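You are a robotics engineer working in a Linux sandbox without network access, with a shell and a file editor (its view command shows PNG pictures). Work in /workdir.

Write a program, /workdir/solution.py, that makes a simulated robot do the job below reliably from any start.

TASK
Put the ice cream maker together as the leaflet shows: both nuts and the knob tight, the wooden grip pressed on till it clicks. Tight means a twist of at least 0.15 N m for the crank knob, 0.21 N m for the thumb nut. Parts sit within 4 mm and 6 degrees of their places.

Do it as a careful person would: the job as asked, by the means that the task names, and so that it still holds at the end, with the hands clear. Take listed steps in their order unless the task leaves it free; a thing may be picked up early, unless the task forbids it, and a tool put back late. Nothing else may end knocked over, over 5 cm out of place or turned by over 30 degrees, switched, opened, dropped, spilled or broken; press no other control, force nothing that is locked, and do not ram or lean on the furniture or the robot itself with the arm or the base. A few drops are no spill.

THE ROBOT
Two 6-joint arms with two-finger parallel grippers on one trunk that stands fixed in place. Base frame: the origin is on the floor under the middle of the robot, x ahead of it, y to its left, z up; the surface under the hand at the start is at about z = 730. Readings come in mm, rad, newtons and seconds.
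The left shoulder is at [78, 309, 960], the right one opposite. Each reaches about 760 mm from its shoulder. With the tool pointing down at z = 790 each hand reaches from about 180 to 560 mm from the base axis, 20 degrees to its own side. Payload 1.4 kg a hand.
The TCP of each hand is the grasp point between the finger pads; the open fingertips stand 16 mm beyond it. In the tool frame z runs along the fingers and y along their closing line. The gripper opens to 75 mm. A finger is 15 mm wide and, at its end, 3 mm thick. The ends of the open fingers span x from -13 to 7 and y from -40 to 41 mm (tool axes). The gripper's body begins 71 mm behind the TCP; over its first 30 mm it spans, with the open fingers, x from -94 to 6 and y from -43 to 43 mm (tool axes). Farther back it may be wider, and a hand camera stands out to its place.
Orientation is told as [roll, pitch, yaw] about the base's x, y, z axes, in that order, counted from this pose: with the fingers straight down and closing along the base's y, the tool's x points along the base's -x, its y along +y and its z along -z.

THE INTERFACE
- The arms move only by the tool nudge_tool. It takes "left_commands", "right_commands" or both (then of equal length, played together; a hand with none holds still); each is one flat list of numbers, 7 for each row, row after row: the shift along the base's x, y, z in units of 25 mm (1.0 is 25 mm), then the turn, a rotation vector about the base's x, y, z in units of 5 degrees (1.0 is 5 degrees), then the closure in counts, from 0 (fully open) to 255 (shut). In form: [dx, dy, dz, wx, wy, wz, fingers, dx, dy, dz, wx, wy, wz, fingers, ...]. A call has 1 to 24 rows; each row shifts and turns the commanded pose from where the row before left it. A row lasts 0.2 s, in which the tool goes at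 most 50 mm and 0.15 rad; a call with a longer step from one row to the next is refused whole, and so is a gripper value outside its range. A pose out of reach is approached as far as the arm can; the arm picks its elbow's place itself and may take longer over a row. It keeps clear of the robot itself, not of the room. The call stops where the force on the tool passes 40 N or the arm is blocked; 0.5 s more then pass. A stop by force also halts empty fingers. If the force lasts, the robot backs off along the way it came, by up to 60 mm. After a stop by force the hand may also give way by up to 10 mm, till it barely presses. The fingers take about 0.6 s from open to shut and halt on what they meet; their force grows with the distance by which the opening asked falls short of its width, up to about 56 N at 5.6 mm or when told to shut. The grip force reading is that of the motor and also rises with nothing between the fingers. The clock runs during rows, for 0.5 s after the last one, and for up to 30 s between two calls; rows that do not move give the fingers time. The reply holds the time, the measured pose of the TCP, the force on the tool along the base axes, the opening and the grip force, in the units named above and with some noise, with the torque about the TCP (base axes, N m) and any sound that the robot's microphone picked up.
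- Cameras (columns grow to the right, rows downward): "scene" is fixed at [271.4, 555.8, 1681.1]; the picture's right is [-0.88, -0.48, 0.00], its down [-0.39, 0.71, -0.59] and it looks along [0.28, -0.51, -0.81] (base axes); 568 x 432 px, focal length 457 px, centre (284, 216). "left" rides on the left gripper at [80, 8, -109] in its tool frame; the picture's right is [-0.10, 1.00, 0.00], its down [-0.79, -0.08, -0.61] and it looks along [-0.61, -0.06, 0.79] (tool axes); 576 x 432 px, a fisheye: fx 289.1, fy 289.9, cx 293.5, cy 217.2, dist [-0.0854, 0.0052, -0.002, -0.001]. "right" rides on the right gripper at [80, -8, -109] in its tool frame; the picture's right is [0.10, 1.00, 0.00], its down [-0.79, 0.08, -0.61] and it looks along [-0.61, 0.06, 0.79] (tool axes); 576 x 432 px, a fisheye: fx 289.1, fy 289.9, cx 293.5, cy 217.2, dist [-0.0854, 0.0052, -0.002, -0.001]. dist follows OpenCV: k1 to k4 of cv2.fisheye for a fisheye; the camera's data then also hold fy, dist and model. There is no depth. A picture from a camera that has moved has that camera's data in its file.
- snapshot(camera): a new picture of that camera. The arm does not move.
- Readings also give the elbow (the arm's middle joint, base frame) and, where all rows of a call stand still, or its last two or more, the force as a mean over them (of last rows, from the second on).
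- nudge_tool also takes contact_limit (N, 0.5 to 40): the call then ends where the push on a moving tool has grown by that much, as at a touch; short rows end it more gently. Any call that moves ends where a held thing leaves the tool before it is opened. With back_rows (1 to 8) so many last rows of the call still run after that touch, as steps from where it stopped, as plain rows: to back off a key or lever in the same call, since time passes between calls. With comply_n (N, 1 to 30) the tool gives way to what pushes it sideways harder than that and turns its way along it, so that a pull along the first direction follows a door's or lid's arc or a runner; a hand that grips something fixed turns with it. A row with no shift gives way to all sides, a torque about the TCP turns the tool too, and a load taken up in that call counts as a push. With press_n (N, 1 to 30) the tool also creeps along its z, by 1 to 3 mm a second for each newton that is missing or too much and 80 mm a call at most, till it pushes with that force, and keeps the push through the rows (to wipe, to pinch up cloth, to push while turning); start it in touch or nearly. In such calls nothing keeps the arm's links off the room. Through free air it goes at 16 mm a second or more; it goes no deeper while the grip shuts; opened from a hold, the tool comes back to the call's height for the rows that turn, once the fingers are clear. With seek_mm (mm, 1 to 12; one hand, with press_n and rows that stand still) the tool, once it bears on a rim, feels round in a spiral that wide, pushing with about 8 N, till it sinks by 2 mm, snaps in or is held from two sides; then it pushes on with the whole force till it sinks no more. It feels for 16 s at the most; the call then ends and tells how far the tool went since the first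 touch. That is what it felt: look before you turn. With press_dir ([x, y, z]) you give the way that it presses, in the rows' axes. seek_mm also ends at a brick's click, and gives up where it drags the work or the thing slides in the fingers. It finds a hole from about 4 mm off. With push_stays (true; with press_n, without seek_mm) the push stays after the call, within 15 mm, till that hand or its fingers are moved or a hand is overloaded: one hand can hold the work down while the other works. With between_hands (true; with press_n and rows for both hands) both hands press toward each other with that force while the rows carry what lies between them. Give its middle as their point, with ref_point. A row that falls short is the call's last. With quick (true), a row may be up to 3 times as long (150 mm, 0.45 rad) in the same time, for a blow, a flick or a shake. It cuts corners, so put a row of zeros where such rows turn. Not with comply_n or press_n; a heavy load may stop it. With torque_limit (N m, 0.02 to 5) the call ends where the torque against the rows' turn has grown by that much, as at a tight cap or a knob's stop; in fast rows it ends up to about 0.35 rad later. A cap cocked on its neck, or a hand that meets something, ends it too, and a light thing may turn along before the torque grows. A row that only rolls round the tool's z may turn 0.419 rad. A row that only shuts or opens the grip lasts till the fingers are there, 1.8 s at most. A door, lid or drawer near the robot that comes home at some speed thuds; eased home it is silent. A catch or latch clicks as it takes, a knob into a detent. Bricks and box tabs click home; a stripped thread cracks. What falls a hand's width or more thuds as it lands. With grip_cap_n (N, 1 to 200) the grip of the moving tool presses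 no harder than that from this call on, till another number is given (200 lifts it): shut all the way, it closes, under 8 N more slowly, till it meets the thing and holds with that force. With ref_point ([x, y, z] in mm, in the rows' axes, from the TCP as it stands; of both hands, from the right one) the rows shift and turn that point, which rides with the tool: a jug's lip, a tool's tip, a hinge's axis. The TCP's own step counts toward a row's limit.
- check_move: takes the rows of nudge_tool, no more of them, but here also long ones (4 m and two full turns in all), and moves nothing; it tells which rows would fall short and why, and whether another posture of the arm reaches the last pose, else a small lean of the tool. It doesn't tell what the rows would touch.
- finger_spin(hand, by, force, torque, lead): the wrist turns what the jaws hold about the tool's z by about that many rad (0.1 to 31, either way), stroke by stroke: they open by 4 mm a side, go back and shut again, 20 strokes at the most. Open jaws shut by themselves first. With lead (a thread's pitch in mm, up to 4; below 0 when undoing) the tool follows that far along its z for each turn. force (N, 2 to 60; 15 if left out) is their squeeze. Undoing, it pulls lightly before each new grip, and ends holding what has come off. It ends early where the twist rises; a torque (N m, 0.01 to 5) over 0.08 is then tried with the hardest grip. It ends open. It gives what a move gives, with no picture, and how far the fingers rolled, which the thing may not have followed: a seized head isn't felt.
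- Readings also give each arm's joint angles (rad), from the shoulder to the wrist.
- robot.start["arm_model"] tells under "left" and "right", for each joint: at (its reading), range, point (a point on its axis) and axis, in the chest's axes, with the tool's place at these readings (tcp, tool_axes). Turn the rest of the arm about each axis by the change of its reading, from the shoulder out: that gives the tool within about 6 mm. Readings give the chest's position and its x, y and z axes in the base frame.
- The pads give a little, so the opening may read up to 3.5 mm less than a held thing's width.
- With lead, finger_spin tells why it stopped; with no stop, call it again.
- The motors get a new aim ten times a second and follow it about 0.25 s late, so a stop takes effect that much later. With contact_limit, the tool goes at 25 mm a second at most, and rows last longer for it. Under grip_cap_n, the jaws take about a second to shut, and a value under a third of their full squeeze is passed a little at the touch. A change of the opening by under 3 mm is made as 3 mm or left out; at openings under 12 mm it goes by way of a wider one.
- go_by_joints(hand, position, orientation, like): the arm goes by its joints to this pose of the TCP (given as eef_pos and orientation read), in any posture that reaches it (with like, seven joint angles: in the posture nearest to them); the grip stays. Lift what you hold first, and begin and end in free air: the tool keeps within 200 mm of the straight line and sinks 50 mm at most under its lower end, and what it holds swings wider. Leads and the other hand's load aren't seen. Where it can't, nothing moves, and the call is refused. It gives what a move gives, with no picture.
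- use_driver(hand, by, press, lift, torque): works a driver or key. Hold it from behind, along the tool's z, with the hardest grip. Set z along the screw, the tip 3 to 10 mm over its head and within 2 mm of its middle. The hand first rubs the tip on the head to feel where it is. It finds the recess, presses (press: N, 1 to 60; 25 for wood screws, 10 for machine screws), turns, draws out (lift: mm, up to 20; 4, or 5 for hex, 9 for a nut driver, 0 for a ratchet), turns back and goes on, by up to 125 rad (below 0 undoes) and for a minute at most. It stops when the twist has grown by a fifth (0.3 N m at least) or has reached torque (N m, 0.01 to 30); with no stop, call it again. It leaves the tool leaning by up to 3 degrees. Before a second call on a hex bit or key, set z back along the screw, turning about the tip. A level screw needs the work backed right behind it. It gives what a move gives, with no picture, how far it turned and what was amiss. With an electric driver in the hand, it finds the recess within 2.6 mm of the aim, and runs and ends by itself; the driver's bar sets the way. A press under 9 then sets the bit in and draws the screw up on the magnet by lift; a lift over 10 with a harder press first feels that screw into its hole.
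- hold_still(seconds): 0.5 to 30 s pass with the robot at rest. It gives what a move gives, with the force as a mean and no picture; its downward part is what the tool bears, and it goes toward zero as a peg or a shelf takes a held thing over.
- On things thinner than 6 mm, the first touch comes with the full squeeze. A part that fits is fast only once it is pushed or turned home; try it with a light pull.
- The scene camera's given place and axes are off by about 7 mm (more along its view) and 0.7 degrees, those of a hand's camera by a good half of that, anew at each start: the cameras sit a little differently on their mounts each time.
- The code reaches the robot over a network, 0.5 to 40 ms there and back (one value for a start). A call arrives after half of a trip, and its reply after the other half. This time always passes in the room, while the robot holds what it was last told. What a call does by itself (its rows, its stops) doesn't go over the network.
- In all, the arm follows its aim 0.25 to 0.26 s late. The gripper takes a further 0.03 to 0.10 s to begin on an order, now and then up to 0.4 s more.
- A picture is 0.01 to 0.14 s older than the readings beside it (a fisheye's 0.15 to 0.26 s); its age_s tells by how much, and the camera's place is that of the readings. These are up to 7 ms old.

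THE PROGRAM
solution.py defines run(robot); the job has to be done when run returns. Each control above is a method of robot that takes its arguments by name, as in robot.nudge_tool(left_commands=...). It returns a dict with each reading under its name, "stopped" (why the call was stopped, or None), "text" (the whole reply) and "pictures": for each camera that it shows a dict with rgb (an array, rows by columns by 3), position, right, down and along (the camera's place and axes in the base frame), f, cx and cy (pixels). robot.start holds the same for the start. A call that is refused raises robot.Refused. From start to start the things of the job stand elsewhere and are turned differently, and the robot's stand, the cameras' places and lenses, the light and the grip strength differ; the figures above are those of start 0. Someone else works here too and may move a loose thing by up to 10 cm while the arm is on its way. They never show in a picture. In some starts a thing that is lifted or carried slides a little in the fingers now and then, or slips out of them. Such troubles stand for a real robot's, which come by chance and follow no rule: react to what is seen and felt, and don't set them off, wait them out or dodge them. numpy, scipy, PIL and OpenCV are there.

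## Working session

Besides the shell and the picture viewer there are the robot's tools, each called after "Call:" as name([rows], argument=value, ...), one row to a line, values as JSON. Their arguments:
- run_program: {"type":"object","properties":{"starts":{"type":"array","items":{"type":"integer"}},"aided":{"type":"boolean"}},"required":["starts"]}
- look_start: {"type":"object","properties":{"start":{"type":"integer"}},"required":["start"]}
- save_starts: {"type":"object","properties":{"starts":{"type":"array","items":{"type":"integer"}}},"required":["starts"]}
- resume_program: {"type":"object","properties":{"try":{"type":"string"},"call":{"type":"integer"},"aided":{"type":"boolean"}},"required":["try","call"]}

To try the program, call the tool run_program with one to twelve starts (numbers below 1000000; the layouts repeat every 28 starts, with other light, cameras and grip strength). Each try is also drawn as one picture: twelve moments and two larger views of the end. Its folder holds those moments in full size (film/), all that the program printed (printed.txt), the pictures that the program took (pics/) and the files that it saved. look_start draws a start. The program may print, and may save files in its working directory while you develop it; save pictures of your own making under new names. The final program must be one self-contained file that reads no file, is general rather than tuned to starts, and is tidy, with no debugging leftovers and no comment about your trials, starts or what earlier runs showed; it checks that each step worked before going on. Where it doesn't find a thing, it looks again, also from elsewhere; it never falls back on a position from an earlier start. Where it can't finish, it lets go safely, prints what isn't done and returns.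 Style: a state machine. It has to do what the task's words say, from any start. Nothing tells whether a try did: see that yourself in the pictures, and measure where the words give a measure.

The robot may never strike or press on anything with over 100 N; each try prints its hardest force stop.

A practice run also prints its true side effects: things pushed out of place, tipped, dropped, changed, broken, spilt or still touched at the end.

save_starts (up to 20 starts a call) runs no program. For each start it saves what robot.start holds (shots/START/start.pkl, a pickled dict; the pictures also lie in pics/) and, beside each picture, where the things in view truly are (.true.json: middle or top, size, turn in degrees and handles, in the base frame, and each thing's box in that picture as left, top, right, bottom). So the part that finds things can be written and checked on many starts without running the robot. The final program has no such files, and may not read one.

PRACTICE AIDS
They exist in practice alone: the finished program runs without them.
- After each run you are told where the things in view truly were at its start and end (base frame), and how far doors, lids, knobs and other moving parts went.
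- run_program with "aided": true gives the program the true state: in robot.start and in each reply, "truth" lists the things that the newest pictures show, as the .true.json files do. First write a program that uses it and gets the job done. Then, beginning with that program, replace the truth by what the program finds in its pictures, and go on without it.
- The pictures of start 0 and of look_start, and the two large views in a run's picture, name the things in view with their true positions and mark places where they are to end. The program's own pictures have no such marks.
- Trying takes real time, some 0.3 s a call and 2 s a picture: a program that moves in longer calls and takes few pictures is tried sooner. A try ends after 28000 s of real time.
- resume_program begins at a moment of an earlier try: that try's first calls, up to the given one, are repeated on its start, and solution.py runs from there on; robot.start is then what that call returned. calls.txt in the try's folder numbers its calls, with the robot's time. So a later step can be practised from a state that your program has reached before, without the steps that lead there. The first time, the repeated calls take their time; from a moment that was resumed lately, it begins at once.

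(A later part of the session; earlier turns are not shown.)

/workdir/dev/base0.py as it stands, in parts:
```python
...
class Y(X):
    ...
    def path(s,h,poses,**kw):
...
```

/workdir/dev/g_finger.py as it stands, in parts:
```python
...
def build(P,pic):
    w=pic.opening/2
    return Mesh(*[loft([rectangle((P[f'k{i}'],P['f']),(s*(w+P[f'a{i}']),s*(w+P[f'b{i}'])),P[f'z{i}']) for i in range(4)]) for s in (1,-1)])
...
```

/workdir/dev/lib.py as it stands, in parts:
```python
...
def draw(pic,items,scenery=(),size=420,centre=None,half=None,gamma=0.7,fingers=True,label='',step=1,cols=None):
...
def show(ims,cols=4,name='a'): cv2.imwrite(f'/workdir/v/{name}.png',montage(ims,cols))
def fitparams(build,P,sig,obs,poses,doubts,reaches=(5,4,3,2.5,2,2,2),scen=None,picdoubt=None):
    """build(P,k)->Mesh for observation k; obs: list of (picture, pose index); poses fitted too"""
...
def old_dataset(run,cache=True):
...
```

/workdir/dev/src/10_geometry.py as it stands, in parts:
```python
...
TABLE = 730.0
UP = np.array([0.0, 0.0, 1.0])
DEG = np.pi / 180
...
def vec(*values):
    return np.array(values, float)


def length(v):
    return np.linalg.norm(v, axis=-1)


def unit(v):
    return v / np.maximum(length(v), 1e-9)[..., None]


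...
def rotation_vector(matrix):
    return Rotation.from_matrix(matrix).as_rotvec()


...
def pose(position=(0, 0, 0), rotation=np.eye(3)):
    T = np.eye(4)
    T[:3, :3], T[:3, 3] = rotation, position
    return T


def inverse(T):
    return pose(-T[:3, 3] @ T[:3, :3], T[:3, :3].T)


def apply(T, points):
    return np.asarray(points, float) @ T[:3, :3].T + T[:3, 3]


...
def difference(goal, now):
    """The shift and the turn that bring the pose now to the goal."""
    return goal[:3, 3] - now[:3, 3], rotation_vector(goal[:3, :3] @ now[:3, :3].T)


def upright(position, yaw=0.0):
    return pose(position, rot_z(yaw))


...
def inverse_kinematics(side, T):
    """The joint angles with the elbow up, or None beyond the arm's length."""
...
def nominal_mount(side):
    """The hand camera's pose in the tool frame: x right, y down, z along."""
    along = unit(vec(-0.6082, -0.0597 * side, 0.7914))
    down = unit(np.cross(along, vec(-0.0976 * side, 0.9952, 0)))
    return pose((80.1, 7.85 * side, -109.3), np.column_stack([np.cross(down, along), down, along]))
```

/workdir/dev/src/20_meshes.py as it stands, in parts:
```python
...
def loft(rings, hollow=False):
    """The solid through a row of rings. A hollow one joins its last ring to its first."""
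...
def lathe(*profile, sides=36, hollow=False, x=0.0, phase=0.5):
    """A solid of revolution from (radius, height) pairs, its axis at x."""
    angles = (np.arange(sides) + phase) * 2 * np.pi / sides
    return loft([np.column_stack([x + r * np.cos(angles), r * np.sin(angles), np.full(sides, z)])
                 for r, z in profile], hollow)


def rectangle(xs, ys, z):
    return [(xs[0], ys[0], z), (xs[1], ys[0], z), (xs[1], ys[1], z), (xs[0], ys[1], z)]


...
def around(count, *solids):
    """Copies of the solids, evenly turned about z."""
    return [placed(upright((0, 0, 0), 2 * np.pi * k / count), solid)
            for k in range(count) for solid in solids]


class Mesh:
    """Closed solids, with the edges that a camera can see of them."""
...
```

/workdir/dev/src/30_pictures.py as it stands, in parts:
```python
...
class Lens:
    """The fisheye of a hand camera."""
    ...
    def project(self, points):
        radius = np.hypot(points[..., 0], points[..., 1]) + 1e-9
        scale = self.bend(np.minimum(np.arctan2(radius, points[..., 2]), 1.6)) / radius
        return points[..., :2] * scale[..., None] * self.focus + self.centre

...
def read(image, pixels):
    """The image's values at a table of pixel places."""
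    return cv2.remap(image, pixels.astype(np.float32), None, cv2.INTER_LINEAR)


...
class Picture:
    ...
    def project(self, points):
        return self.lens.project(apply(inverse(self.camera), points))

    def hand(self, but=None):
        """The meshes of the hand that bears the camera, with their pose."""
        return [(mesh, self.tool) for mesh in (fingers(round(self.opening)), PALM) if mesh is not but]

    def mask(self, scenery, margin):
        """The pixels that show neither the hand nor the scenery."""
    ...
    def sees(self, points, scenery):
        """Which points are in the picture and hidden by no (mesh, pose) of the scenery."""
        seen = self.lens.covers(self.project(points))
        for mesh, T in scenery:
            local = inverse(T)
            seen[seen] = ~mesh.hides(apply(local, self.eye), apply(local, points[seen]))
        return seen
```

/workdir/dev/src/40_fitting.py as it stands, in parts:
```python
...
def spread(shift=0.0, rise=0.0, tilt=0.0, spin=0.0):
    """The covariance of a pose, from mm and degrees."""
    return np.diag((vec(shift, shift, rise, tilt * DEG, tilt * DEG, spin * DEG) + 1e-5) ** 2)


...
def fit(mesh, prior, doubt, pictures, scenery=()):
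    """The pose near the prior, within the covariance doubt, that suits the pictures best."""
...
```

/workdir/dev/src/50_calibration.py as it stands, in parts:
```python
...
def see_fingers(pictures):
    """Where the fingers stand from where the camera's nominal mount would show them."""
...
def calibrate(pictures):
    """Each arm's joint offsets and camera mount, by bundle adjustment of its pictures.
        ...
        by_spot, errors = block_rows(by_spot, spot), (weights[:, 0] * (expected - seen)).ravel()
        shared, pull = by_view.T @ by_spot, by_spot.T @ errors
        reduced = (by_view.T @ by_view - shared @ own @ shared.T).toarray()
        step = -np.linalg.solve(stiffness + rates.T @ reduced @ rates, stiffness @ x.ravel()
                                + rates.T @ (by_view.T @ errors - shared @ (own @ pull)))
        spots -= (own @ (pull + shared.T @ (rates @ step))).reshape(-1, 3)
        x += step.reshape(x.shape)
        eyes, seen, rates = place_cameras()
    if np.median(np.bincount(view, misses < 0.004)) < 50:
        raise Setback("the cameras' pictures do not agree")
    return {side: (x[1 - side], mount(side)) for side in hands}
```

Call:
run_program(starts=[0,4,9,14], aided=true)

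```text
start 0: the program ran to its end; ended at 71 s after 64 calls; force stops 0; side effects: none; picture: runs/012_start0/film.png
truly, at the start (base frame, mm): wooden tub middle [705.0, 93.0, 830.0], turned -177.0 degrees; cream can middle [479.0, 166.0, 802.0], turned -29.0 degrees; dasher middle [763.0, 300.0, 842.0], turned 144.0 degrees; can lid middle [457.0, 338.0, 744.0], turned 45.0 degrees; top frame middle [622.0, -325.0, 744.0], turned -126.0 degrees; white bushing middle [374.0, 75.0, 734.0], turned -45.0 degrees; crank middle [443.0, -212.0, 748.0], turned -79.0 degrees; thumb nut middle [441.0, 50.0, 737.0], turned 52.0 degrees; thumb nut middle [503.0, -407.0, 737.0], turned 172.0 degrees; crank knob middle [339.0, -199.0, 739.0], turned -111.0 degrees; wooden grip middle [462.0, -54.0, 742.0], turned 128.0 degrees
truly, at the end (base frame, mm): wooden tub middle [705.0, 93.0, 830.0], turned -177.0 degrees; cream can middle [479.0, 166.0, 802.0], turned -29.0 degrees; dasher middle [763.0, 300.0, 842.0], turned 144.0 degrees; can lid middle [457.0, 338.0, 744.0], turned 45.0 degrees; top frame middle [622.0, -325.0, 744.0], turned -126.0 degrees; white bushing middle [374.0, 75.0, 734.0], turned -45.0 degrees; crank middle [443.0, -212.0, 748.0], turned -79.0 degrees; thumb nut middle [441.0, 50.0, 737.0], turned 52.0 degrees; thumb nut middle [503.0, -407.0, 737.0], turned 172.0 degrees; crank knob middle [339.0, -199.0, 739.0], turned -111.0 degrees; wooden grip middle [462.0, -54.0, 742.0], turned 128.0 degrees
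calls 64 pics 20 wall 65 (robot 65) sim [71.2]

start 4: the program ran to its end; ended at 72 s after 64 calls; force stops 0; side effects: none; picture: runs/012_start4/film.png
truly, at the start (base frame, mm): wooden tub middle [547.0, 87.0, 830.0], turned 9.0 degrees; cream can middle [245.0, 162.0, 802.0], turned -22.0 degrees; dasher middle [489.0, 288.0, 842.0], turned 128.0 degrees; can lid middle [317.0, 10.0, 744.0], turned 112.0 degrees; top frame middle [378.0, -248.0, 744.0], turned -83.0 degrees; white bushing middle [529.0, -261.0, 734.0], turned -84.0 degrees; crank middle [297.0, -139.0, 748.0], turned -80.0 degrees; thumb nut middle [262.0, -275.0, 737.0], turned 138.0 degrees; thumb nut middle [331.0, -416.0, 737.0], turned 91.0 degrees; crank knob middle [209.0, -265.0, 739.0], turned -35.0 degrees; wooden grip middle [413.0, -524.0, 742.0], turned -32.0 degrees; leaflet middle [720.0, -297.0, 863.0], turned -96.0 degrees
truly, at the end (base frame, mm): wooden tub middle [547.0, 87.0, 830.0], turned 9.0 degrees; cream can middle [245.0, 162.0, 802.0], turned -22.0 degrees; dasher middle [489.0, 288.0, 842.0], turned 128.0 degrees; can lid middle [317.0, 10.0, 744.0], turned 112.0 degrees; top frame middle [378.0, -248.0, 744.0], turned -83.0 degrees; white bushing middle [529.0, -261.0, 734.0], turned -84.0 degrees; crank middle [297.0, -139.0, 748.0], turned -80.0 degrees; thumb nut middle [262.0, -275.0, 737.0], turned 138.0 degrees; thumb nut middle [331.0, -416.0, 737.0], turned 91.0 degrees; crank knob middle [209.0, -265.0, 739.0], turned -35.0 degrees; wooden grip middle [413.0, -524.0, 742.0], turned -32.0 degrees
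left [-30.  12.  75.  78.  74.  28.] None [-0.07 -1.41  2.27 -1.67  0.63 -0.42]
calls 64 pics 20 wall 68 (robot 68) sim [71.8]

start 9: the program ran to its end; ended at 74 s after 64 calls; force stops 0; side effects: none; picture: runs/012_start9/film.png
truly, at the start (base frame, mm): wooden tub middle [574.0, 305.0, 830.0], turned 32.0 degrees; cream can middle [247.0, 144.0, 802.0], turned 98.0 degrees; dasher middle [452.0, 563.0, 842.0], turned 127.0 degrees; can lid middle [281.0, 494.0, 744.0], turned 41.0 degrees; top frame middle [424.0, 1.0, 744.0], turned 75.0 degrees; white bushing middle [359.0, 184.0, 734.0], turned -31.0 degrees; crank middle [354.0, 276.0, 748.0], turned -27.0 degrees; thumb nut middle [252.0, -247.0, 737.0], turned 117.0 degrees; thumb nut middle [342.0, -172.0, 737.0], turned -70.0 degrees; crank knob middle [237.0, 26.0, 739.0], turned 70.0 degrees; wooden grip middle [420.0, -207.0, 742.0], turned -48.0 degrees; leaflet middle [655.0, -102.0, 863.0], turned -102.0 degrees
truly, at the end (base frame, mm): wooden tub middle [574.0, 305.0, 830.0], turned 32.0 degrees; cream can middle [247.0, 144.0, 802.0], turned 98.0 degrees; dasher middle [452.0, 563.0, 842.0], turned 127.0 degrees; can lid middle [281.0, 494.0, 744.0], turned 41.0 degrees; top frame middle [424.0, 1.0, 744.0], turned 75.0 degrees; white bushing middle [359.0, 184.0, 734.0], turned -31.0 degrees; crank middle [354.0, 276.0, 748.0], turned -27.0 degrees; thumb nut middle [252.0, -247.0, 737.0], turned 117.0 degrees; thumb nut middle [342.0, -172.0, 737.0], turned -70.0 degrees; wooden grip middle [420.0, -207.0, 742.0], turned -48.0 degrees
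calls 64 pics 20 wall 68 (robot 68) sim [73.5]

start 14: the program ran to its end; ended at 72 s after 64 calls; force stops 0; side effects: none; picture: runs/012_start14/film.png
truly, at the start (base frame, mm): wooden tub middle [447.0, 20.0, 830.0], turned 149.0 degrees; cream can middle [725.0, -137.0, 802.0], turned 62.0 degrees; dasher middle [794.0, 299.0, 842.0], turned -47.0 degrees; can lid middle [676.0, 167.0, 744.0], turned 133.0 degrees; top frame middle [288.0, -419.0, 744.0], turned -139.0 degrees; white bushing middle [427.0, -209.0, 734.0], turned 142.0 degrees; crank middle [279.0, -245.0, 748.0], turned 134.0 degrees; thumb nut middle [292.0, -164.0, 737.0], turned 119.0 degrees; thumb nut middle [334.0, -98.0, 737.0], turned 74.0 degrees; crank knob middle [179.0, -75.0, 739.0], turned 128.0 degrees; wooden grip middle [369.0, -184.0, 742.0], turned -148.0 degrees; leaflet middle [534.0, -470.0, 863.0], turned -129.0 degrees
truly, at the end (base frame, mm): wooden tub middle [447.0, 20.0, 830.0], turned 149.0 degrees; cream can middle [725.0, -137.0, 802.0], turned 62.0 degrees; dasher middle [794.0, 299.0, 842.0], turned -47.0 degrees; can lid middle [676.0, 167.0, 744.0], turned 133.0 degrees; top frame middle [288.0, -419.0, 744.0], turned -139.0 degrees; white bushing middle [427.0, -209.0, 734.0], turned 142.0 degrees; crank middle [279.0, -245.0, 748.0], turned 134.0 degrees; thumb nut middle [292.0, -164.0, 737.0], turned 119.0 degrees; thumb nut middle [334.0, -98.0, 737.0], turned 74.0 degrees; crank knob middle [179.0, -75.0, 739.0], turned 128.0 degrees; wooden grip middle [369.0, -184.0, 742.0], turned -148.0 degrees; leaflet middle [534.0, -470.0, 863.0], turned -129.0 degrees
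left [-24.  22.  55.  77.  99. -75.] None [ 0.29 -1.47  2.27 -1.46  0.77  0.29]
calls 64 pics 20 wall 67 (robot 67) sim [71.8]
```

```bash
cd /workdir/dev; cat >> lib.py <<'E'
def load(run):
    d=glob.glob(f'/workdir/runs/{run}*')[0]; R=pickle.load(open(d+'/rec.pkl','rb'))
    F=sorted((f for f in glob.glob(d+'/pics/*.png') if not os.path.basename(f).startswith('000')),key=lambda f:int(os.path.basename(f).split('_')[0]))
    F=F[len(F)-len(R['pics']):]; P=[]
    for e,f in zip(R['pics'],F):
        rgb=cv2.imread(f)[:,:,::-1].copy(); p=Picture(rgb,Lens({**e['shot'],'rgb':rgb}),e['side'],e['joints'],e['opening'],e['tool'],e['camera']); p.n=e['n']; p.truth=e['truth']; P.append(p)
    return P,R,d
def survey(run,cache=True):
    P,R,d=load(run); P=P[:20]; f=d+'/cal.pkl'; truth={}
    for p in P:
        for t in p.truth or []: truth.setdefault((t['name'],tuple(t['centre'])),t)
    if cache and os.path.exists(f): res,C=pickle.load(open(f,'rb'))
    else:
        res=calibrate(P); C=[(p.tool,p.camera) for p in P]; pickle.dump((res,C),open(f,'wb'))
    for p,(a,b) in zip(P,C): p.tool,p.camera=a,b
    return P,list(truth.values()),res
E
cat > t.py <<'E'
from lib import *
import lib
src=open('src/50_calibration.py').read().replace("    if np.median(np.bincount(view","    print(np.bincount(view,misses<0.004).astype(int),np.median(misses)*289)\n    if 0 and np.median(np.bincount(view")
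exec(src,lib.__dict__)
for run in ['012_start0','012_start4','012_start9','012_start14']:
    t=time.time(); P,truth,res=survey(run,False)
    print(run,len(P),'%.0fs'%(time.time()-t))
    for s in (1,-1):
        h=see_fingers([p for p in P if p.side==s]); M=inverse(res[s][1]@inverse(nominal_mount(s)))
        print('  ',res[s][0]/DEG,'%.2f'%h.support,h.pose[:3,3],M[:3,3],rotation_vector(h.pose[:3,:3])/DEG,rotation_vector(M[:3,:3])/DEG, np.std([inverse_kinematics(s,p.tool)-p.joints for p in P if p.side==s],0)/DEG)
show([cv2.resize((p.rgb*(0.4+0.6*p.mask([],3)[...,None])).astype(np.uint8)[:,:,::-1],None,fx=0.6,fy=0.6,interpolation=cv2.INTER_AREA) for p in P],5)
E
python3 t.py
```

```text
[ 84  88 111 154 175 141 174 151  43  44 214 259 228  56 143 234 236 240  27  92] 0.19057435800565295
012_start0 20 2s
   [ 0.31  0.16  0.46 -0.5   0.17  0.14] 0.73 [-7.22 -1.7   4.66] [-7.07 -1.89  5.08] [0.08 0.   0.16] [0.03 0.02 0.15] [0.1  0.02 0.02 0.03 0.05 0.06]
   [-0.62  0.68 -0.28  1.51 -1.02  4.02] 0.49 [ 4.22 -2.43 -8.53] [ 4.39 -2.61 -8.09] [0.38 0.3  0.05] [ 0.13  0.23 -0.15] [0.14 0.03 0.03 0.03 0.04 0.07]
[ 66  44  62 166 170 117 159 107  24   8 208 222 197  80 164 181 197 208  50  86] 0.20501731771944584
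012_start4 20 2s
   [0.5  0.3  0.34 1.02 1.68 0.56] 0.64 [-1.87 -1.17  4.45] [-1.85 -1.28  4.85] [-0.16 -0.09 -0.16] [ 0.01 -0.15  0.01] [0.12 0.03 0.01 0.02 0.07 0.1 ]
   [0.21 0.34 0.38 0.95 0.16 0.29] 0.60 [ 6.47 -2.26 -3.72] [ 6.65 -2.41 -3.57] [0.62 0.36 0.23] [0.59 0.5  0.23] [0.05 0.03 0.02 0.04 0.09 0.06]
[ 80  65  96 169 173 208 211 176  46  28 133 122 119 152 175 207 212 239  49  27] 0.19926250417975072
012_start9 20 2s
   [ 1.08 -0.3  -0.19 -1.73  1.31  2.07] 0.68 [-4.86 -3.73 -1.56] [-4.7  -3.87 -0.95] [-0.01 -0.14  0.  ] [0.09 0.07 0.11] [0.09 0.04 0.04 0.04 0.05 0.06]
   [-0.39 -0.15 -0.04 -0.2   0.7  -0.64] 0.64 [ 4.58 -0.99 -5.82] [ 4.64 -1.05 -5.58] [0.24 0.   0.09] [0.1  0.14 0.  ] [0.05 0.05 0.03 0.04 0.04 0.04]
[101 102 121 107  86 125 100  93  76  58 257 193 224  97 168  96 174 193 211  97] 0.20993379218683272
012_start14 20 2s
   [ 1.5  -0.08 -0.5   1.78  1.19  1.91] 0.64 [ 4.84  1.65 -2.86] [ 4.99  1.45 -2.64] [ 0.41 -0.14  0.17] [ 0.35 -0.01  0.14] [0.06 0.02 0.03 0.03 0.08 0.08]
   [-1.56  0.33  0.08  4.84 -0.98 -0.43] 0.72 [-4.07 -0.61  1.53] [-3.74 -0.78  1.85] [0.31 0.05 0.14] [0.18 0.34 0.11] [0.09 0.04 0.04 0.04 0.15 0.07]
```

View /workdir/v/a.png

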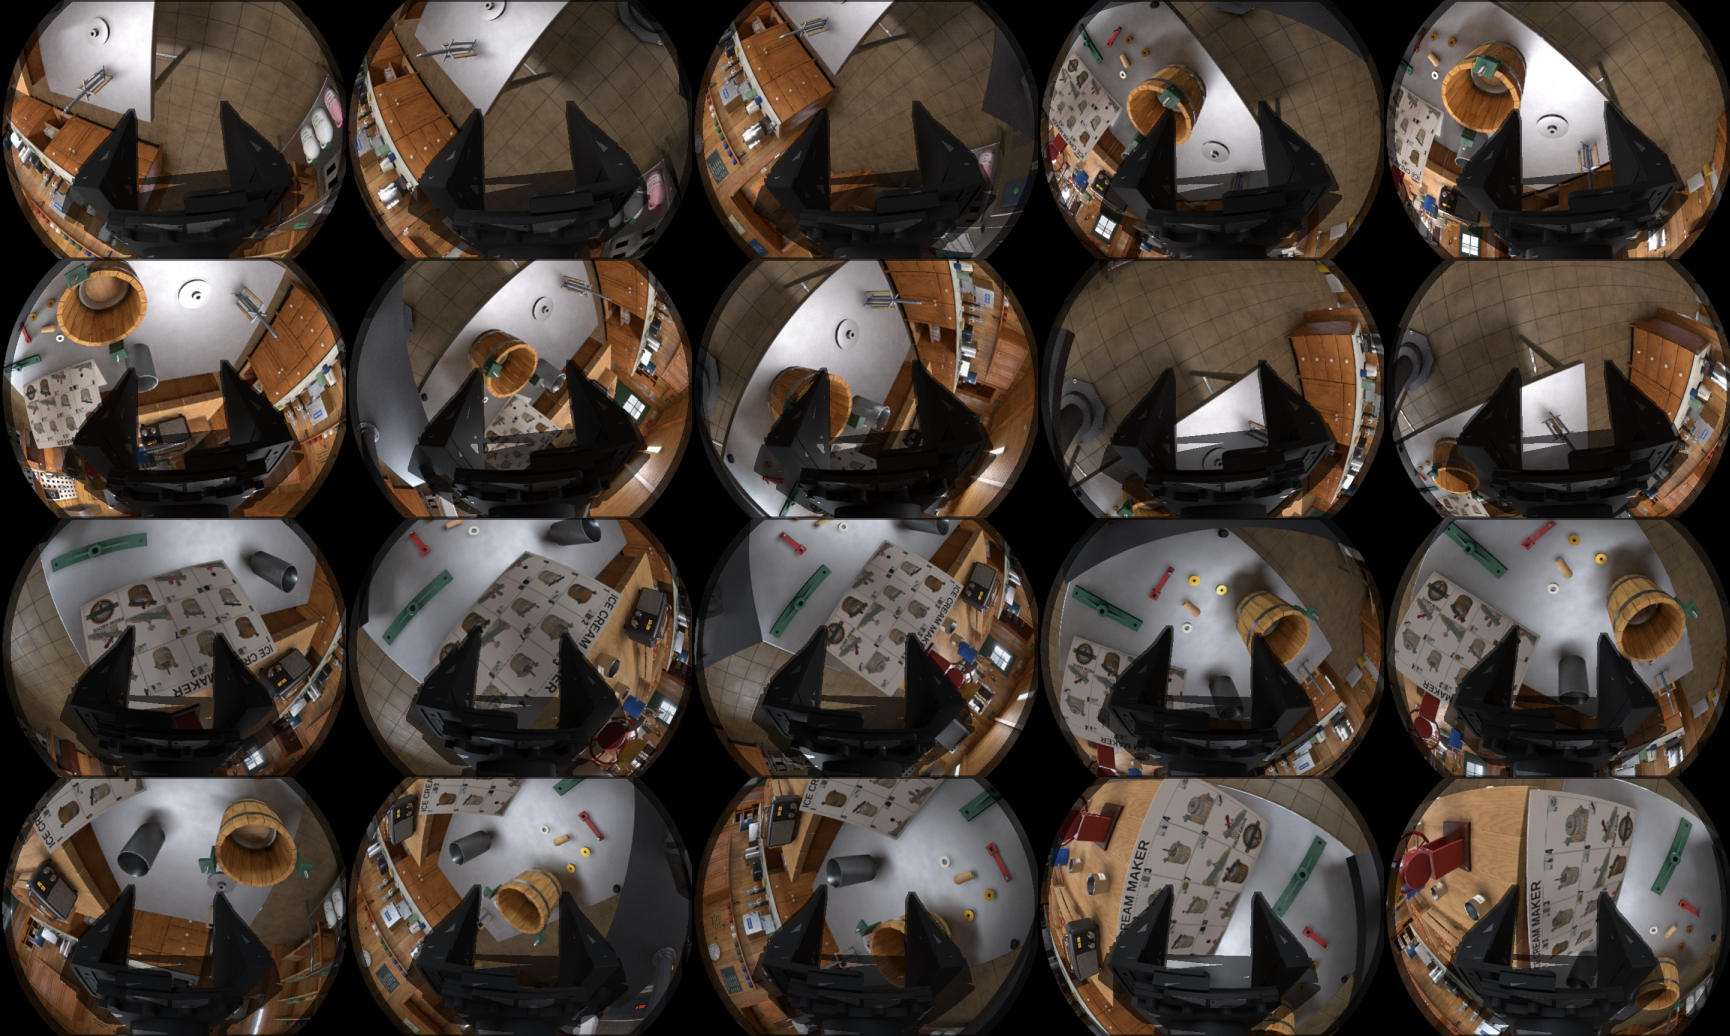

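```bash
cd /workdir/dev; sed -i 's/if np.median(np.bincount(view, misses < 0.004)) < 50:/if np.median(np.bincount(view, misses < 0.004)) < 20:/' src/50_calibration.py; cat >> lib.py <<'E'
def tpose(t):
    T=upright((*t['centre'][:2],TABLE),t['yaw']*DEG); return T
def planeview(pic,T,origin,ux,uy,rx,ry,res,grid=10,gamma=0.7):
    xs=np.arange(rx[0],rx[1],res); ys=np.arange(ry[1],ry[0],-res)
    X=vec(*origin)+xs[None,:,None]*vec(*ux)+ys[:,None,None]*vec(*uy)
    im=cv2.remap((255*(pic.rgb[:,:,::-1]/255)**gamma).astype(np.uint8),pic.project(apply(T,X)).astype(np.float32),None,cv2.INTER_CUBIC)
    for x in range(int(np.ceil(rx[0]/grid)*grid),int(rx[1]),grid):
        u=int((x-rx[0])/res); cv2.putText(im,str(x),(u-8,10),0,0.3,(0,0,255),1)
        for y in range(int(np.ceil(ry[0]/grid)*grid),int(ry[1]),grid): cv2.circle(im,(u,int((ry[1]-y)/res)),1,(255,0,255),-1)
    for y in range(int(np.ceil(ry[0]/grid)*grid),int(ry[1]),grid): cv2.putText(im,str(y),(0,int((ry[1]-y)/res)+3),0,0.3,(0,0,255),1)
    return im
def sideview(pic,T,at,rx,rz,res,grid=10):
    e=apply(inverse(T),pic.eye)-vec(*at); u=unit(np.cross(UP,e)); return planeview(pic,T,at,u,UP,rx,rz,res,grid)
E
cat > t.py <<'E'
from lib import *
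ims=[]
for run in ['007_start1','007_start5','007_start10','007_start25']:
    P,truth,res=old_dataset(run); T=tpose([t for t in truth if t['name']=='wooden tub'][0])
    print(run,[apply(inverse(T),p.eye).round().tolist() for p in P[:14]])
P,truth,res=old_dataset('007_start1'); T=tpose([t for t in truth if t['name']=='wooden tub'][0])
ims=[planeview(P[2],T,(0,0,155),(1,0,0),(0,1,0),(-140,140),(-110,110),0.33,20),planeview(P[29],T,(0,0,0),(1,0,0),(0,0,1),(-140,140),(-10,210),0.33,20),
 sideview(P[12],T,(0,0,0),(-140,140),(-10,210),0.33,20),sideview(P[35],T,(0,0,0),(-140,140),(-10,210),0.33,20)]
show(ims,2)
E
python3 t.py
```

```text
007_start1 [[133.0, -149.0, 226.0], [68.0, -81.0, 327.0], [51.0, -77.0, 329.0], [11.0, -87.0, 310.0], [-112.0, -52.0, 338.0], [-127.0, -117.0, 305.0], [-114.0, -52.0, 349.0], [-111.0, -102.0, 339.0], [-166.0, -165.0, 226.0], [36.0, -49.0, 349.0], [-125.0, -14.0, 291.0], [-257.0, 26.0, 293.0], [-266.0, -72.0, 252.0], [-237.0, -67.0, 262.0]]
007_start5 [[179.0, 94.0, 287.0], [14.0, 88.0, 348.0], [33.0, 107.0, 283.0], [104.0, 41.0, 372.0], [213.0, 86.0, 341.0], [133.0, 157.0, 226.0], [258.0, 128.0, 245.0], [94.0, 101.0, 368.0], [112.0, 27.0, 343.0], [56.0, 158.0, 253.0], [181.0, 210.0, 293.0], [67.0, 248.0, 287.0], [20.0, 219.0, 280.0], [145.0, 243.0, 299.0]]
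007_start10 [[125.0, -154.0, 230.0], [-150.0, -115.0, 313.0], [33.0, -88.0, 367.0], [208.0, -134.0, 301.0], [-132.0, -110.0, 341.0], [-65.0, -67.0, 366.0], [-64.0, -182.0, 222.0], [-159.0, -139.0, 259.0], [-43.0, -127.0, 362.0], [-198.0, -38.0, 356.0], [-46.0, -271.0, 300.0], [-152.0, -207.0, 293.0], [-88.0, -194.0, 310.0], [12.0, -229.0, 308.0]]
007_start25 [[-84.0, -116.0, 249.0], [139.0, -41.0, 252.0], [110.0, -129.0, 262.0], [146.0, -151.0, 221.0], [157.0, -64.0, 332.0], [99.0, 17.0, 350.0], [252.0, 80.0, 298.0], [311.0, 78.0, 247.0], [211.0, -58.0, 322.0], [299.0, 89.0, 269.0], [226.0, -280.0, 298.0], [187.0, -162.0, 298.0], [198.0, -201.0, 300.0], [191.0, -187.0, 297.0]]
```

View /workdir/v/a.png

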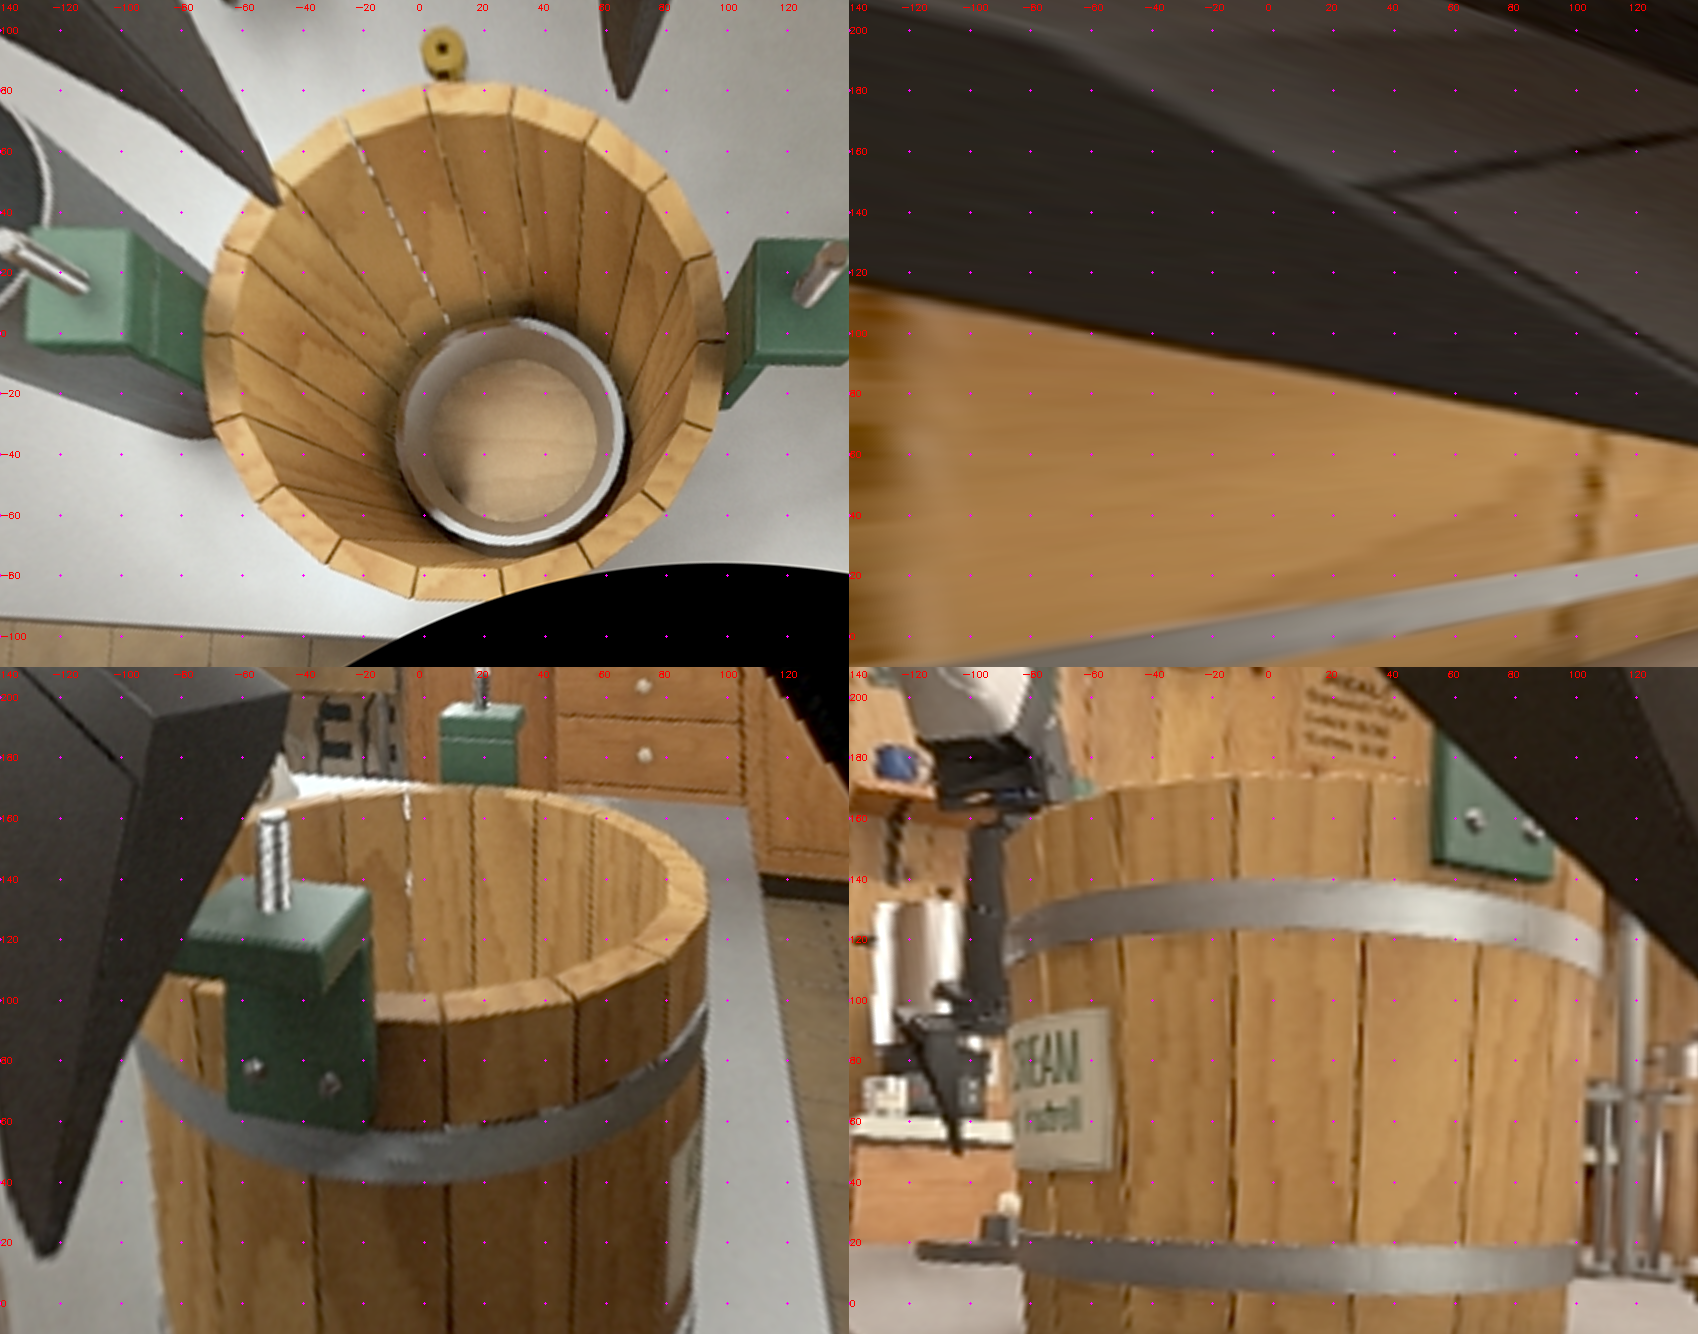

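```bash
cd /workdir/dev; cat > g_all.py <<'E'
from lib import *
DS=[old_dataset(r) for r in ['007_start1','007_start5','007_start10','007_start25']]
def measure(name,build,P,sig,maxd,show_n=8,pose_of=tpose,doubt=spread(2,2,0.3,2),size=420,scen=None,rounds=2,first=(6,5,4,3,2.5,2,2)):
    sg={a:sig.get(a,sig['*']) for a in P}
    for rnd in range(rounds):
        obs=[];poses=[];D=[]; M=build(P)
        for Ps,truth,_ in DS:
            for t in truth:
                if t['name']!=name: continue
                T=pose_of(t); c=T[:3,3]+UP*M.vertices[:,2].mean()
                tub=[(Mesh(lathe((85,0),(94,140))),tpose(u)) for u in truth if u['name']=='wooden tub' and name!='wooden tub']
                pics=[p for p in Ps if length(p.eye-c)<maxd and p.sees(c[None],p.hand()+tub)[0] and p.opening>70]
                if not pics: continue
                r=fit(M,T,doubt,pics,tub)
                if rnd==rounds-1: print('  ',len(pics),'%.2f'%r.support,r.pose[:3,3]-T[:3,3],difference(r.pose,T)[1]/DEG)
                for p in pics:
                    p.tub=tub; obs.append((p,len(poses))); poses.append(r.pose); D.append(spread(0.7,0.7,0.2,0.2))
        P,poses=fitparams(build,P,sg,obs,poses,D,scen=lambda k,_:obs[k][0].hand()+obs[k][0].tub,reaches=first if rnd==0 else (3,2.5,2,2))
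    M=build(P); order=np.argsort([length(o[0].eye-poses[o[1]][:3,3]) for o in obs])
    pick=order[np.linspace(0,len(order)*0.7,show_n).astype(int)]
    return P,[draw(obs[k][0],[(M,poses[k])],size=size) for k in pick]
E
cat > t.py <<'E'
from g_all import *
def tub(P):
    ro=lambda z:P['r0']+(P['r1']-P['r0'])*z/140
    return Mesh(lathe((P['r0'],0),(P['r1'],P['h']),(P['ri'],P['h']),(P['rf'],P['zf']),sides=18,phase=0),
      lathe((P['fo'],P['zf']),(P['fo'],P['fz']),(P['fi'],P['fz']),(P['fb'],P['zf']),hollow=True),
      lathe((P['h1r'],P['h1a']),(P['h1r']+0.8,P['h1b']),(P['h1r']-3,P['h1b']),(P['h1r']-3,P['h1a']),hollow=True),
      lathe((P['h2r'],P['h2a']),(P['h2r']+0.8,P['h2b']),(P['h2r']-3,P['h2b']),(P['h2r']-3,P['h2a']),hollow=True),
      *around(2,loft([rectangle((P['e0'],x),(-P['ew'],P['ew']),z) for x,z in ((P['e1'],P['ez0']),(P['e1'],P['ez1']),(P['e2'],P['ez1']),(P['e2'],P['ez2']))]),
        lathe((P['sr'],P['ez2']),(P['sr'],P['sz']),x=P['sx'],sides=24)))
P=dict(r0=85,r1=93.5,h=140,ri=83,rf=75,zf=12,fo=66,fz=35,fi=61,fb=52,h1r=87,h1a=18,h1b=30,h2r=92,h2a=100,h2b=112,e0=93,e1=99,e2=124,ew=17,ez0=113,ez1=166,ez2=175,sr=4,sz=201,sx=110)
P,ims=measure('wooden tub',tub,P,{'*':4},380,show_n=6,size=560,rounds=3,first=(9,9,7,7,5,4,3,2.5))
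show(ims,3)
E
time python3 t.py
```

```text
support 0.43 r0=86.73(0.12) r1=94.29(0.07) h=140.63(0.12) ri=82.70(0.06) rf=73.64(0.13) zf=2.85(0.38) fo=66.11(0.16) fz=24.42(0.29) fi=66.20(0.11) fb=50.83(0.13) h1r=87.78(0.11) h1a=13.21(0.17) h1b=25.52(0.17) h2r=93.07(0.08) h2a=103.15(0.14) h2b=115.27(0.14) e0=93.05(0.09) e1=100.23(0.11) e2=123.12(0.11) ew=17.21(0.05) ez0=119.93(0.19) ez1=163.45(0.21) ez2=171.28(0.13) sr=3.10(0.06) sz=201.84(0.23) sx=107.88(0.12)
support 0.41 r0=86.54(0.12) r1=94.49(0.07) h=140.71(0.12) ri=82.89(0.06) rf=73.46(0.14) zf=3.60(0.38) fo=65.85(0.17) fz=24.75(0.29) fi=66.20(0.11) fb=50.69(0.12) h1r=87.61(0.11) h1a=13.46(0.18) h1b=25.48(0.18) h2r=93.10(0.09) h2a=103.18(0.14) h2b=115.28(0.14) e0=93.19(0.09) e1=100.26(0.11) e2=123.28(0.11) ew=17.23(0.05) ez0=119.83(0.20) ez1=163.24(0.22) ez2=171.36(0.13) sr=3.08(0.06) sz=202.23(0.23) sx=107.98(0.11)
   11 0.56 [  1.38 -10.08   0.47] [-0.37  1.37 -1.11]
   18 0.15 [-4.82 10.25 -2.27] [0.17 1.17 3.52]
   15 0.59 [ -7.41 -12.15  -1.3 ] [-0.15  1.13 -1.26]
   8 0.17 [ 6.96 -6.53  0.52] [0.03 0.85 2.71]
support 0.41 r0=86.48(0.12) r1=94.55(0.07) h=140.83(0.12) ri=82.94(0.06) rf=73.60(0.13) zf=3.83(0.37) fo=65.96(0.16) fz=25.00(0.29) fi=66.22(0.11) fb=50.75(0.12) h1r=87.48(0.11) h1a=13.37(0.18) h1b=25.47(0.18) h2r=93.08(0.08) h2a=103.18(0.14) h2b=115.31(0.14) e0=93.25(0.09) e1=100.48(0.12) e2=123.40(0.11) ew=17.25(0.05) ez0=120.28(0.19) ez1=163.52(0.21) ez2=171.49(0.12) sr=3.18(0.06) sz=202.20(0.22) sx=108.15(0.11)
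real	0m37.237s
user	1m12.333s
sys	0m1.197s
```

View /workdir/v/a.png

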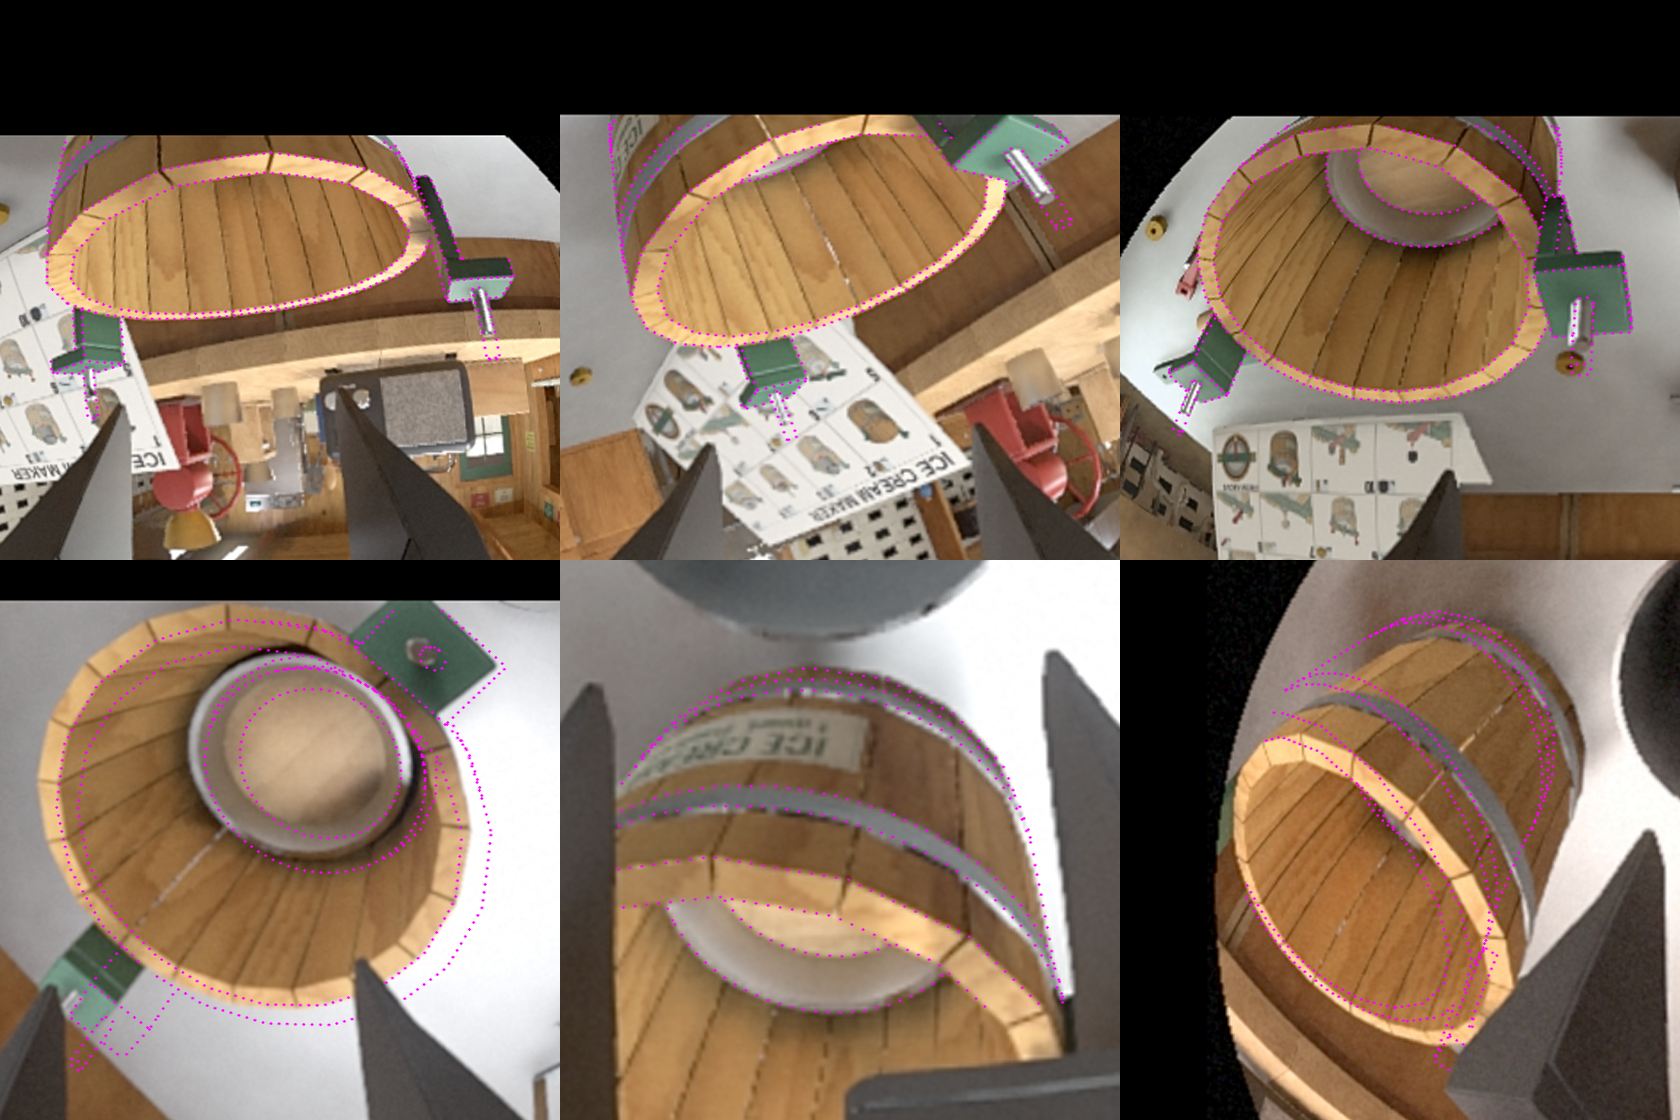

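```bash
cd /workdir/dev; cat > t2.py <<'E'
from lib import *
def tub(P):
    return Mesh(lathe((P['r0'],0),(P['r1'],P['h']),(P['ri'],P['h']),(P['rf'],P['zf']),sides=18,phase=0),
      lathe((P['fo'],P['zf']),(P['fo'],P['fz']),(P['fi'],P['fz']),(P['fb'],P['zf']),hollow=True),
      lathe((P['h1r'],P['h1a']),(P['h1r']+0.8,P['h1b']),(P['h1r']-3,P['h1b']),(P['h1r']-3,P['h1a']),hollow=True),
      lathe((P['h2r'],P['h2a']),(P['h2r']+0.8,P['h2b']),(P['h2r']-3,P['h2b']),(P['h2r']-3,P['h2a']),hollow=True),
      *around(2,loft([rectangle((P['e0'],x),(-P['ew'],P['ew']),z) for x,z in ((P['e1'],P['ez0']),(P['e1'],P['ez1']),(P['e2'],P['ez1']),(P['e2'],P['ez2']))]),
        lathe((P['sr'],P['ez2']),(P['sr'],P['sz']),x=P['sx'],sides=24)))
M=tub(dict(r0=86.5,r1=94.5,h=140.8,ri=83,rf=74,zf=6,fo=66,fz=25,fi=62,fb=51,h1r=87.5,h1a=13.4,h1b=25.5,h2r=93,h2a=103,h2b=115.3,e0=93.2,e1=100.4,e2=123.4,ew=17.2,ez0=120,ez1=163.5,ez2=171.5,sr=3.7,sz=193,sx=108))
can=Mesh(lathe((50,0),(50,145),(48.5,145),(48.5,2)))
nut=Mesh(lathe((14,3),(14,14),(4,14),(4,3),hollow=True)); bush=Mesh(lathe((15,0),(15,9),(7,9),(7,0),hollow=True))
for run in ['012_start0','012_start4','012_start9','012_start14','007_start1','007_start5','007_start10','007_start25','006_start4']:
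    P,truth,res=survey(run) if run[:3]=='012' else old_dataset(run); print(run)
    for t in truth:
        m={'wooden tub':M,'cream can':can,'white bushing':bush}.get(t['name'])
        if m is None: continue
        T=tpose(t); c=vec(*t['centre']); s=''
        for side in (1,-1):
            pics=[p for p in P if p.side==side and length(p.eye-c)<650 and p.sees(c[None],p.hand())[0]][:14]
            if len(pics)<2: continue
            r=fit(m,T,spread(7,5,0.7,2*(m is M)),pics); s+=f"  {side:2d} n{len(pics):2d} {r.support:.2f} {r.pose[:3,3]-T[:3,3]} {difference(r.pose,T)[1]/DEG}"
        print('  ',t['name'][:5],t['centre'][:2],s)
E
time python3 t2.py
```

```text
012_start0
   woode [705.0, 93.0]    1 n 5 0.51 [-4.98 -2.2  -3.09] [-0.02  0.94 -0.1 ]  -1 n 3 0.53 [-5.34 -1.01 -2.39] [-0.06  0.91 -0.37]
   cream [479.0, 166.0]    1 n 5 0.56 [ -1.62  -2.14 -11.92] [-0.32  0.4  -0.  ]  -1 n 3 0.68 [ -3.11   5.29 -10.52] [ 0.83  0.58 -0.  ]
   white [374.0, 75.0]    1 n 5 0.76 [-5.13 -0.52 -5.23] [-0.02  0.14 -0.  ]  -1 n 4 0.68 [-6.1   1.85 -4.48] [-0.16  0.1   0.  ]
012_start4
   woode [547.0, 87.0]    1 n 5 0.55 [-10.09   0.26   0.71] [-0.21  1.11  0.39]  -1 n 4 0.58 [-10.34  -0.45   0.96] [-0.24  0.86  0.44]
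   cream [245.0, 162.0]    1 n 5 0.55 [-9.69  0.28 -7.7 ] [-0.01  1.28 -0.  ]
   white [529.0, -261.0]   -1 n 8 0.73 [-9.97  0.95 -7.13] [-0.05  0.23  0.  ]
012_start9
   woode [574.0, 305.0]    1 n 6 0.57 [ 5.59 -6.15  6.28] [ 0.07  0.38 -0.31]
   cream [247.0, 144.0]    1 n 5 0.56 [ 5.01 -3.46 -4.4 ] [-0.05  0.52 -0.  ]
   white [359.0, 184.0]    1 n 5 0.71 [ 5.13 -4.4  -3.35] [ 0.08  0.1  -0.  ]  -1 n 3 0.62 [ 4.29 -4.88 -1.81] [ 0.01  0.08 -0.  ]
012_start14
   woode [447.0, 20.0]    1 n 3 0.55 [-15.11  -8.45   8.8 ] [-0.07  0.6  -1.15]  -1 n 5 0.54 [-14.71  -7.43   8.1 ] [ 0.02  0.59 -1.46]
   cream [725.0, -137.0]   -1 n 5 0.59 [-17.06 -14.19  -6.53] [-0.43  1.83  0.  ]
   white [427.0, -209.0]    1 n 3 0.70 [-19.59  -7.49  -0.06] [-0.03 -0.01 -0.  ]  -1 n 7 0.65 [-19.78  -7.    -0.94] [ 0.03  0.27 -0.  ]
007_start1
   woode [386.0, 239.0]    1 n10 0.57 [  1.39 -10.01   0.35] [-0.36  1.4  -1.1 ]  -1 n 4 0.54 [  1.37 -12.34  -1.05] [-0.04  1.46 -1.  ]
   cream [428.0, 446.0]    1 n11 0.52 [  5.65 -10.75 -11.55] [-0.1   1.65  0.  ]  -1 n 4 0.36 [  4.96  -9.12 -11.83] [-0.59  1.09  0.  ]
   white [368.0, -225.0]   -1 n 6 0.70 [ -8.54 -12.84  -7.55] [-0.31  0.85  0.  ]
007_start5
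   woode [529.0, 177.0]    1 n14 0.48 [-14.82  28.8    1.72] [-0.15  0.7   2.59]  -1 n 7 0.46 [-14.4   25.55   0.53] [0.34 0.94 3.19]
   cream [310.0, 203.0]    1 n11 0.44 [-17.18  17.37  -5.05] [ 0.06  1.01 -0.  ]  -1 n 6 0.51 [-15.5   16.06  -3.53] [0.28 0.55 0.  ]
   white [259.0, 84.0]    1 n 8 0.40 [-13.8   12.22  -8.52] [-0.4   0.26 -0.  ]  -1 n 7 0.48 [-9.89 12.34 -4.36] [ 0.27 -1.16  0.  ]
007_start10
   woode [547.0, 207.0]    1 n14 0.57 [ -7.33 -12.15  -1.59] [-0.07  1.15 -1.17]  -1 n10 0.50 [ -6.39 -10.85  -1.39] [-0.22  1.32 -1.51]
   cream [353.0, 247.0]    1 n12 0.51 [-6.57 -8.1  -7.55] [-0.03  1.29  0.  ]  -1 n 9 0.61 [-4.64 -3.22 -6.1 ] [0.2  1.05 0.  ]
   white [281.0, 10.0]    1 n10 0.70 [-9.96 -5.57 -3.61] [-0.06  0.3   0.  ]  -1 n11 0.59 [-10.13  -4.05  -3.77] [0.47 0.35 0.  ]
007_start25
   woode [539.0, 132.0]    1 n11 0.52 [  8.77 -19.     0.19] [-0.4   0.96 -1.71]  -1 n 4 0.53 [  8.54 -19.18  -0.57] [-0.63  1.25 -1.85]
   cream [310.0, 383.0]    1 n 7 0.40 [18.05 -9.96 -6.23] [-0.37  0.82  0.  ]  -1 n 2 0.75 [18.86 -4.55 -6.1 ] [ 0.27  0.69 -0.  ]
   white [519.0, -171.0]    1 n 9 0.47 [ -2.78 -18.03  -6.56] [-0.44 -0.2  -0.  ]  -1 n14 0.72 [ -2.42 -19.63  -6.98] [0.04 0.15 0.  ]
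006_start4
   woode [547.0, 87.0]    1 n14 0.55 [-11.02   0.72  -0.33] [-0.09  1.3   0.39]  -1 n13 0.55 [-10.32   0.43  -1.02] [-0.05  1.19  0.23]
   cream [245.0, 162.0]    1 n12 0.54 [-11.46   0.93  -4.65] [-0.12  1.39  0.  ]  -1 n 4 0.62 [-11.04   1.94  -3.16] [-0.19  1.05  0.  ]
   white [529.0, -261.0]    1 n 6 0.69 [-10.97   1.4   -8.85] [0.12 0.11 0.  ]  -1 n14 0.74 [-10.94   0.89  -9.07] [-0.19  0.32  0.  ]
real	0m8.726s
user	0m16.520s
sys	0m0.291s
```

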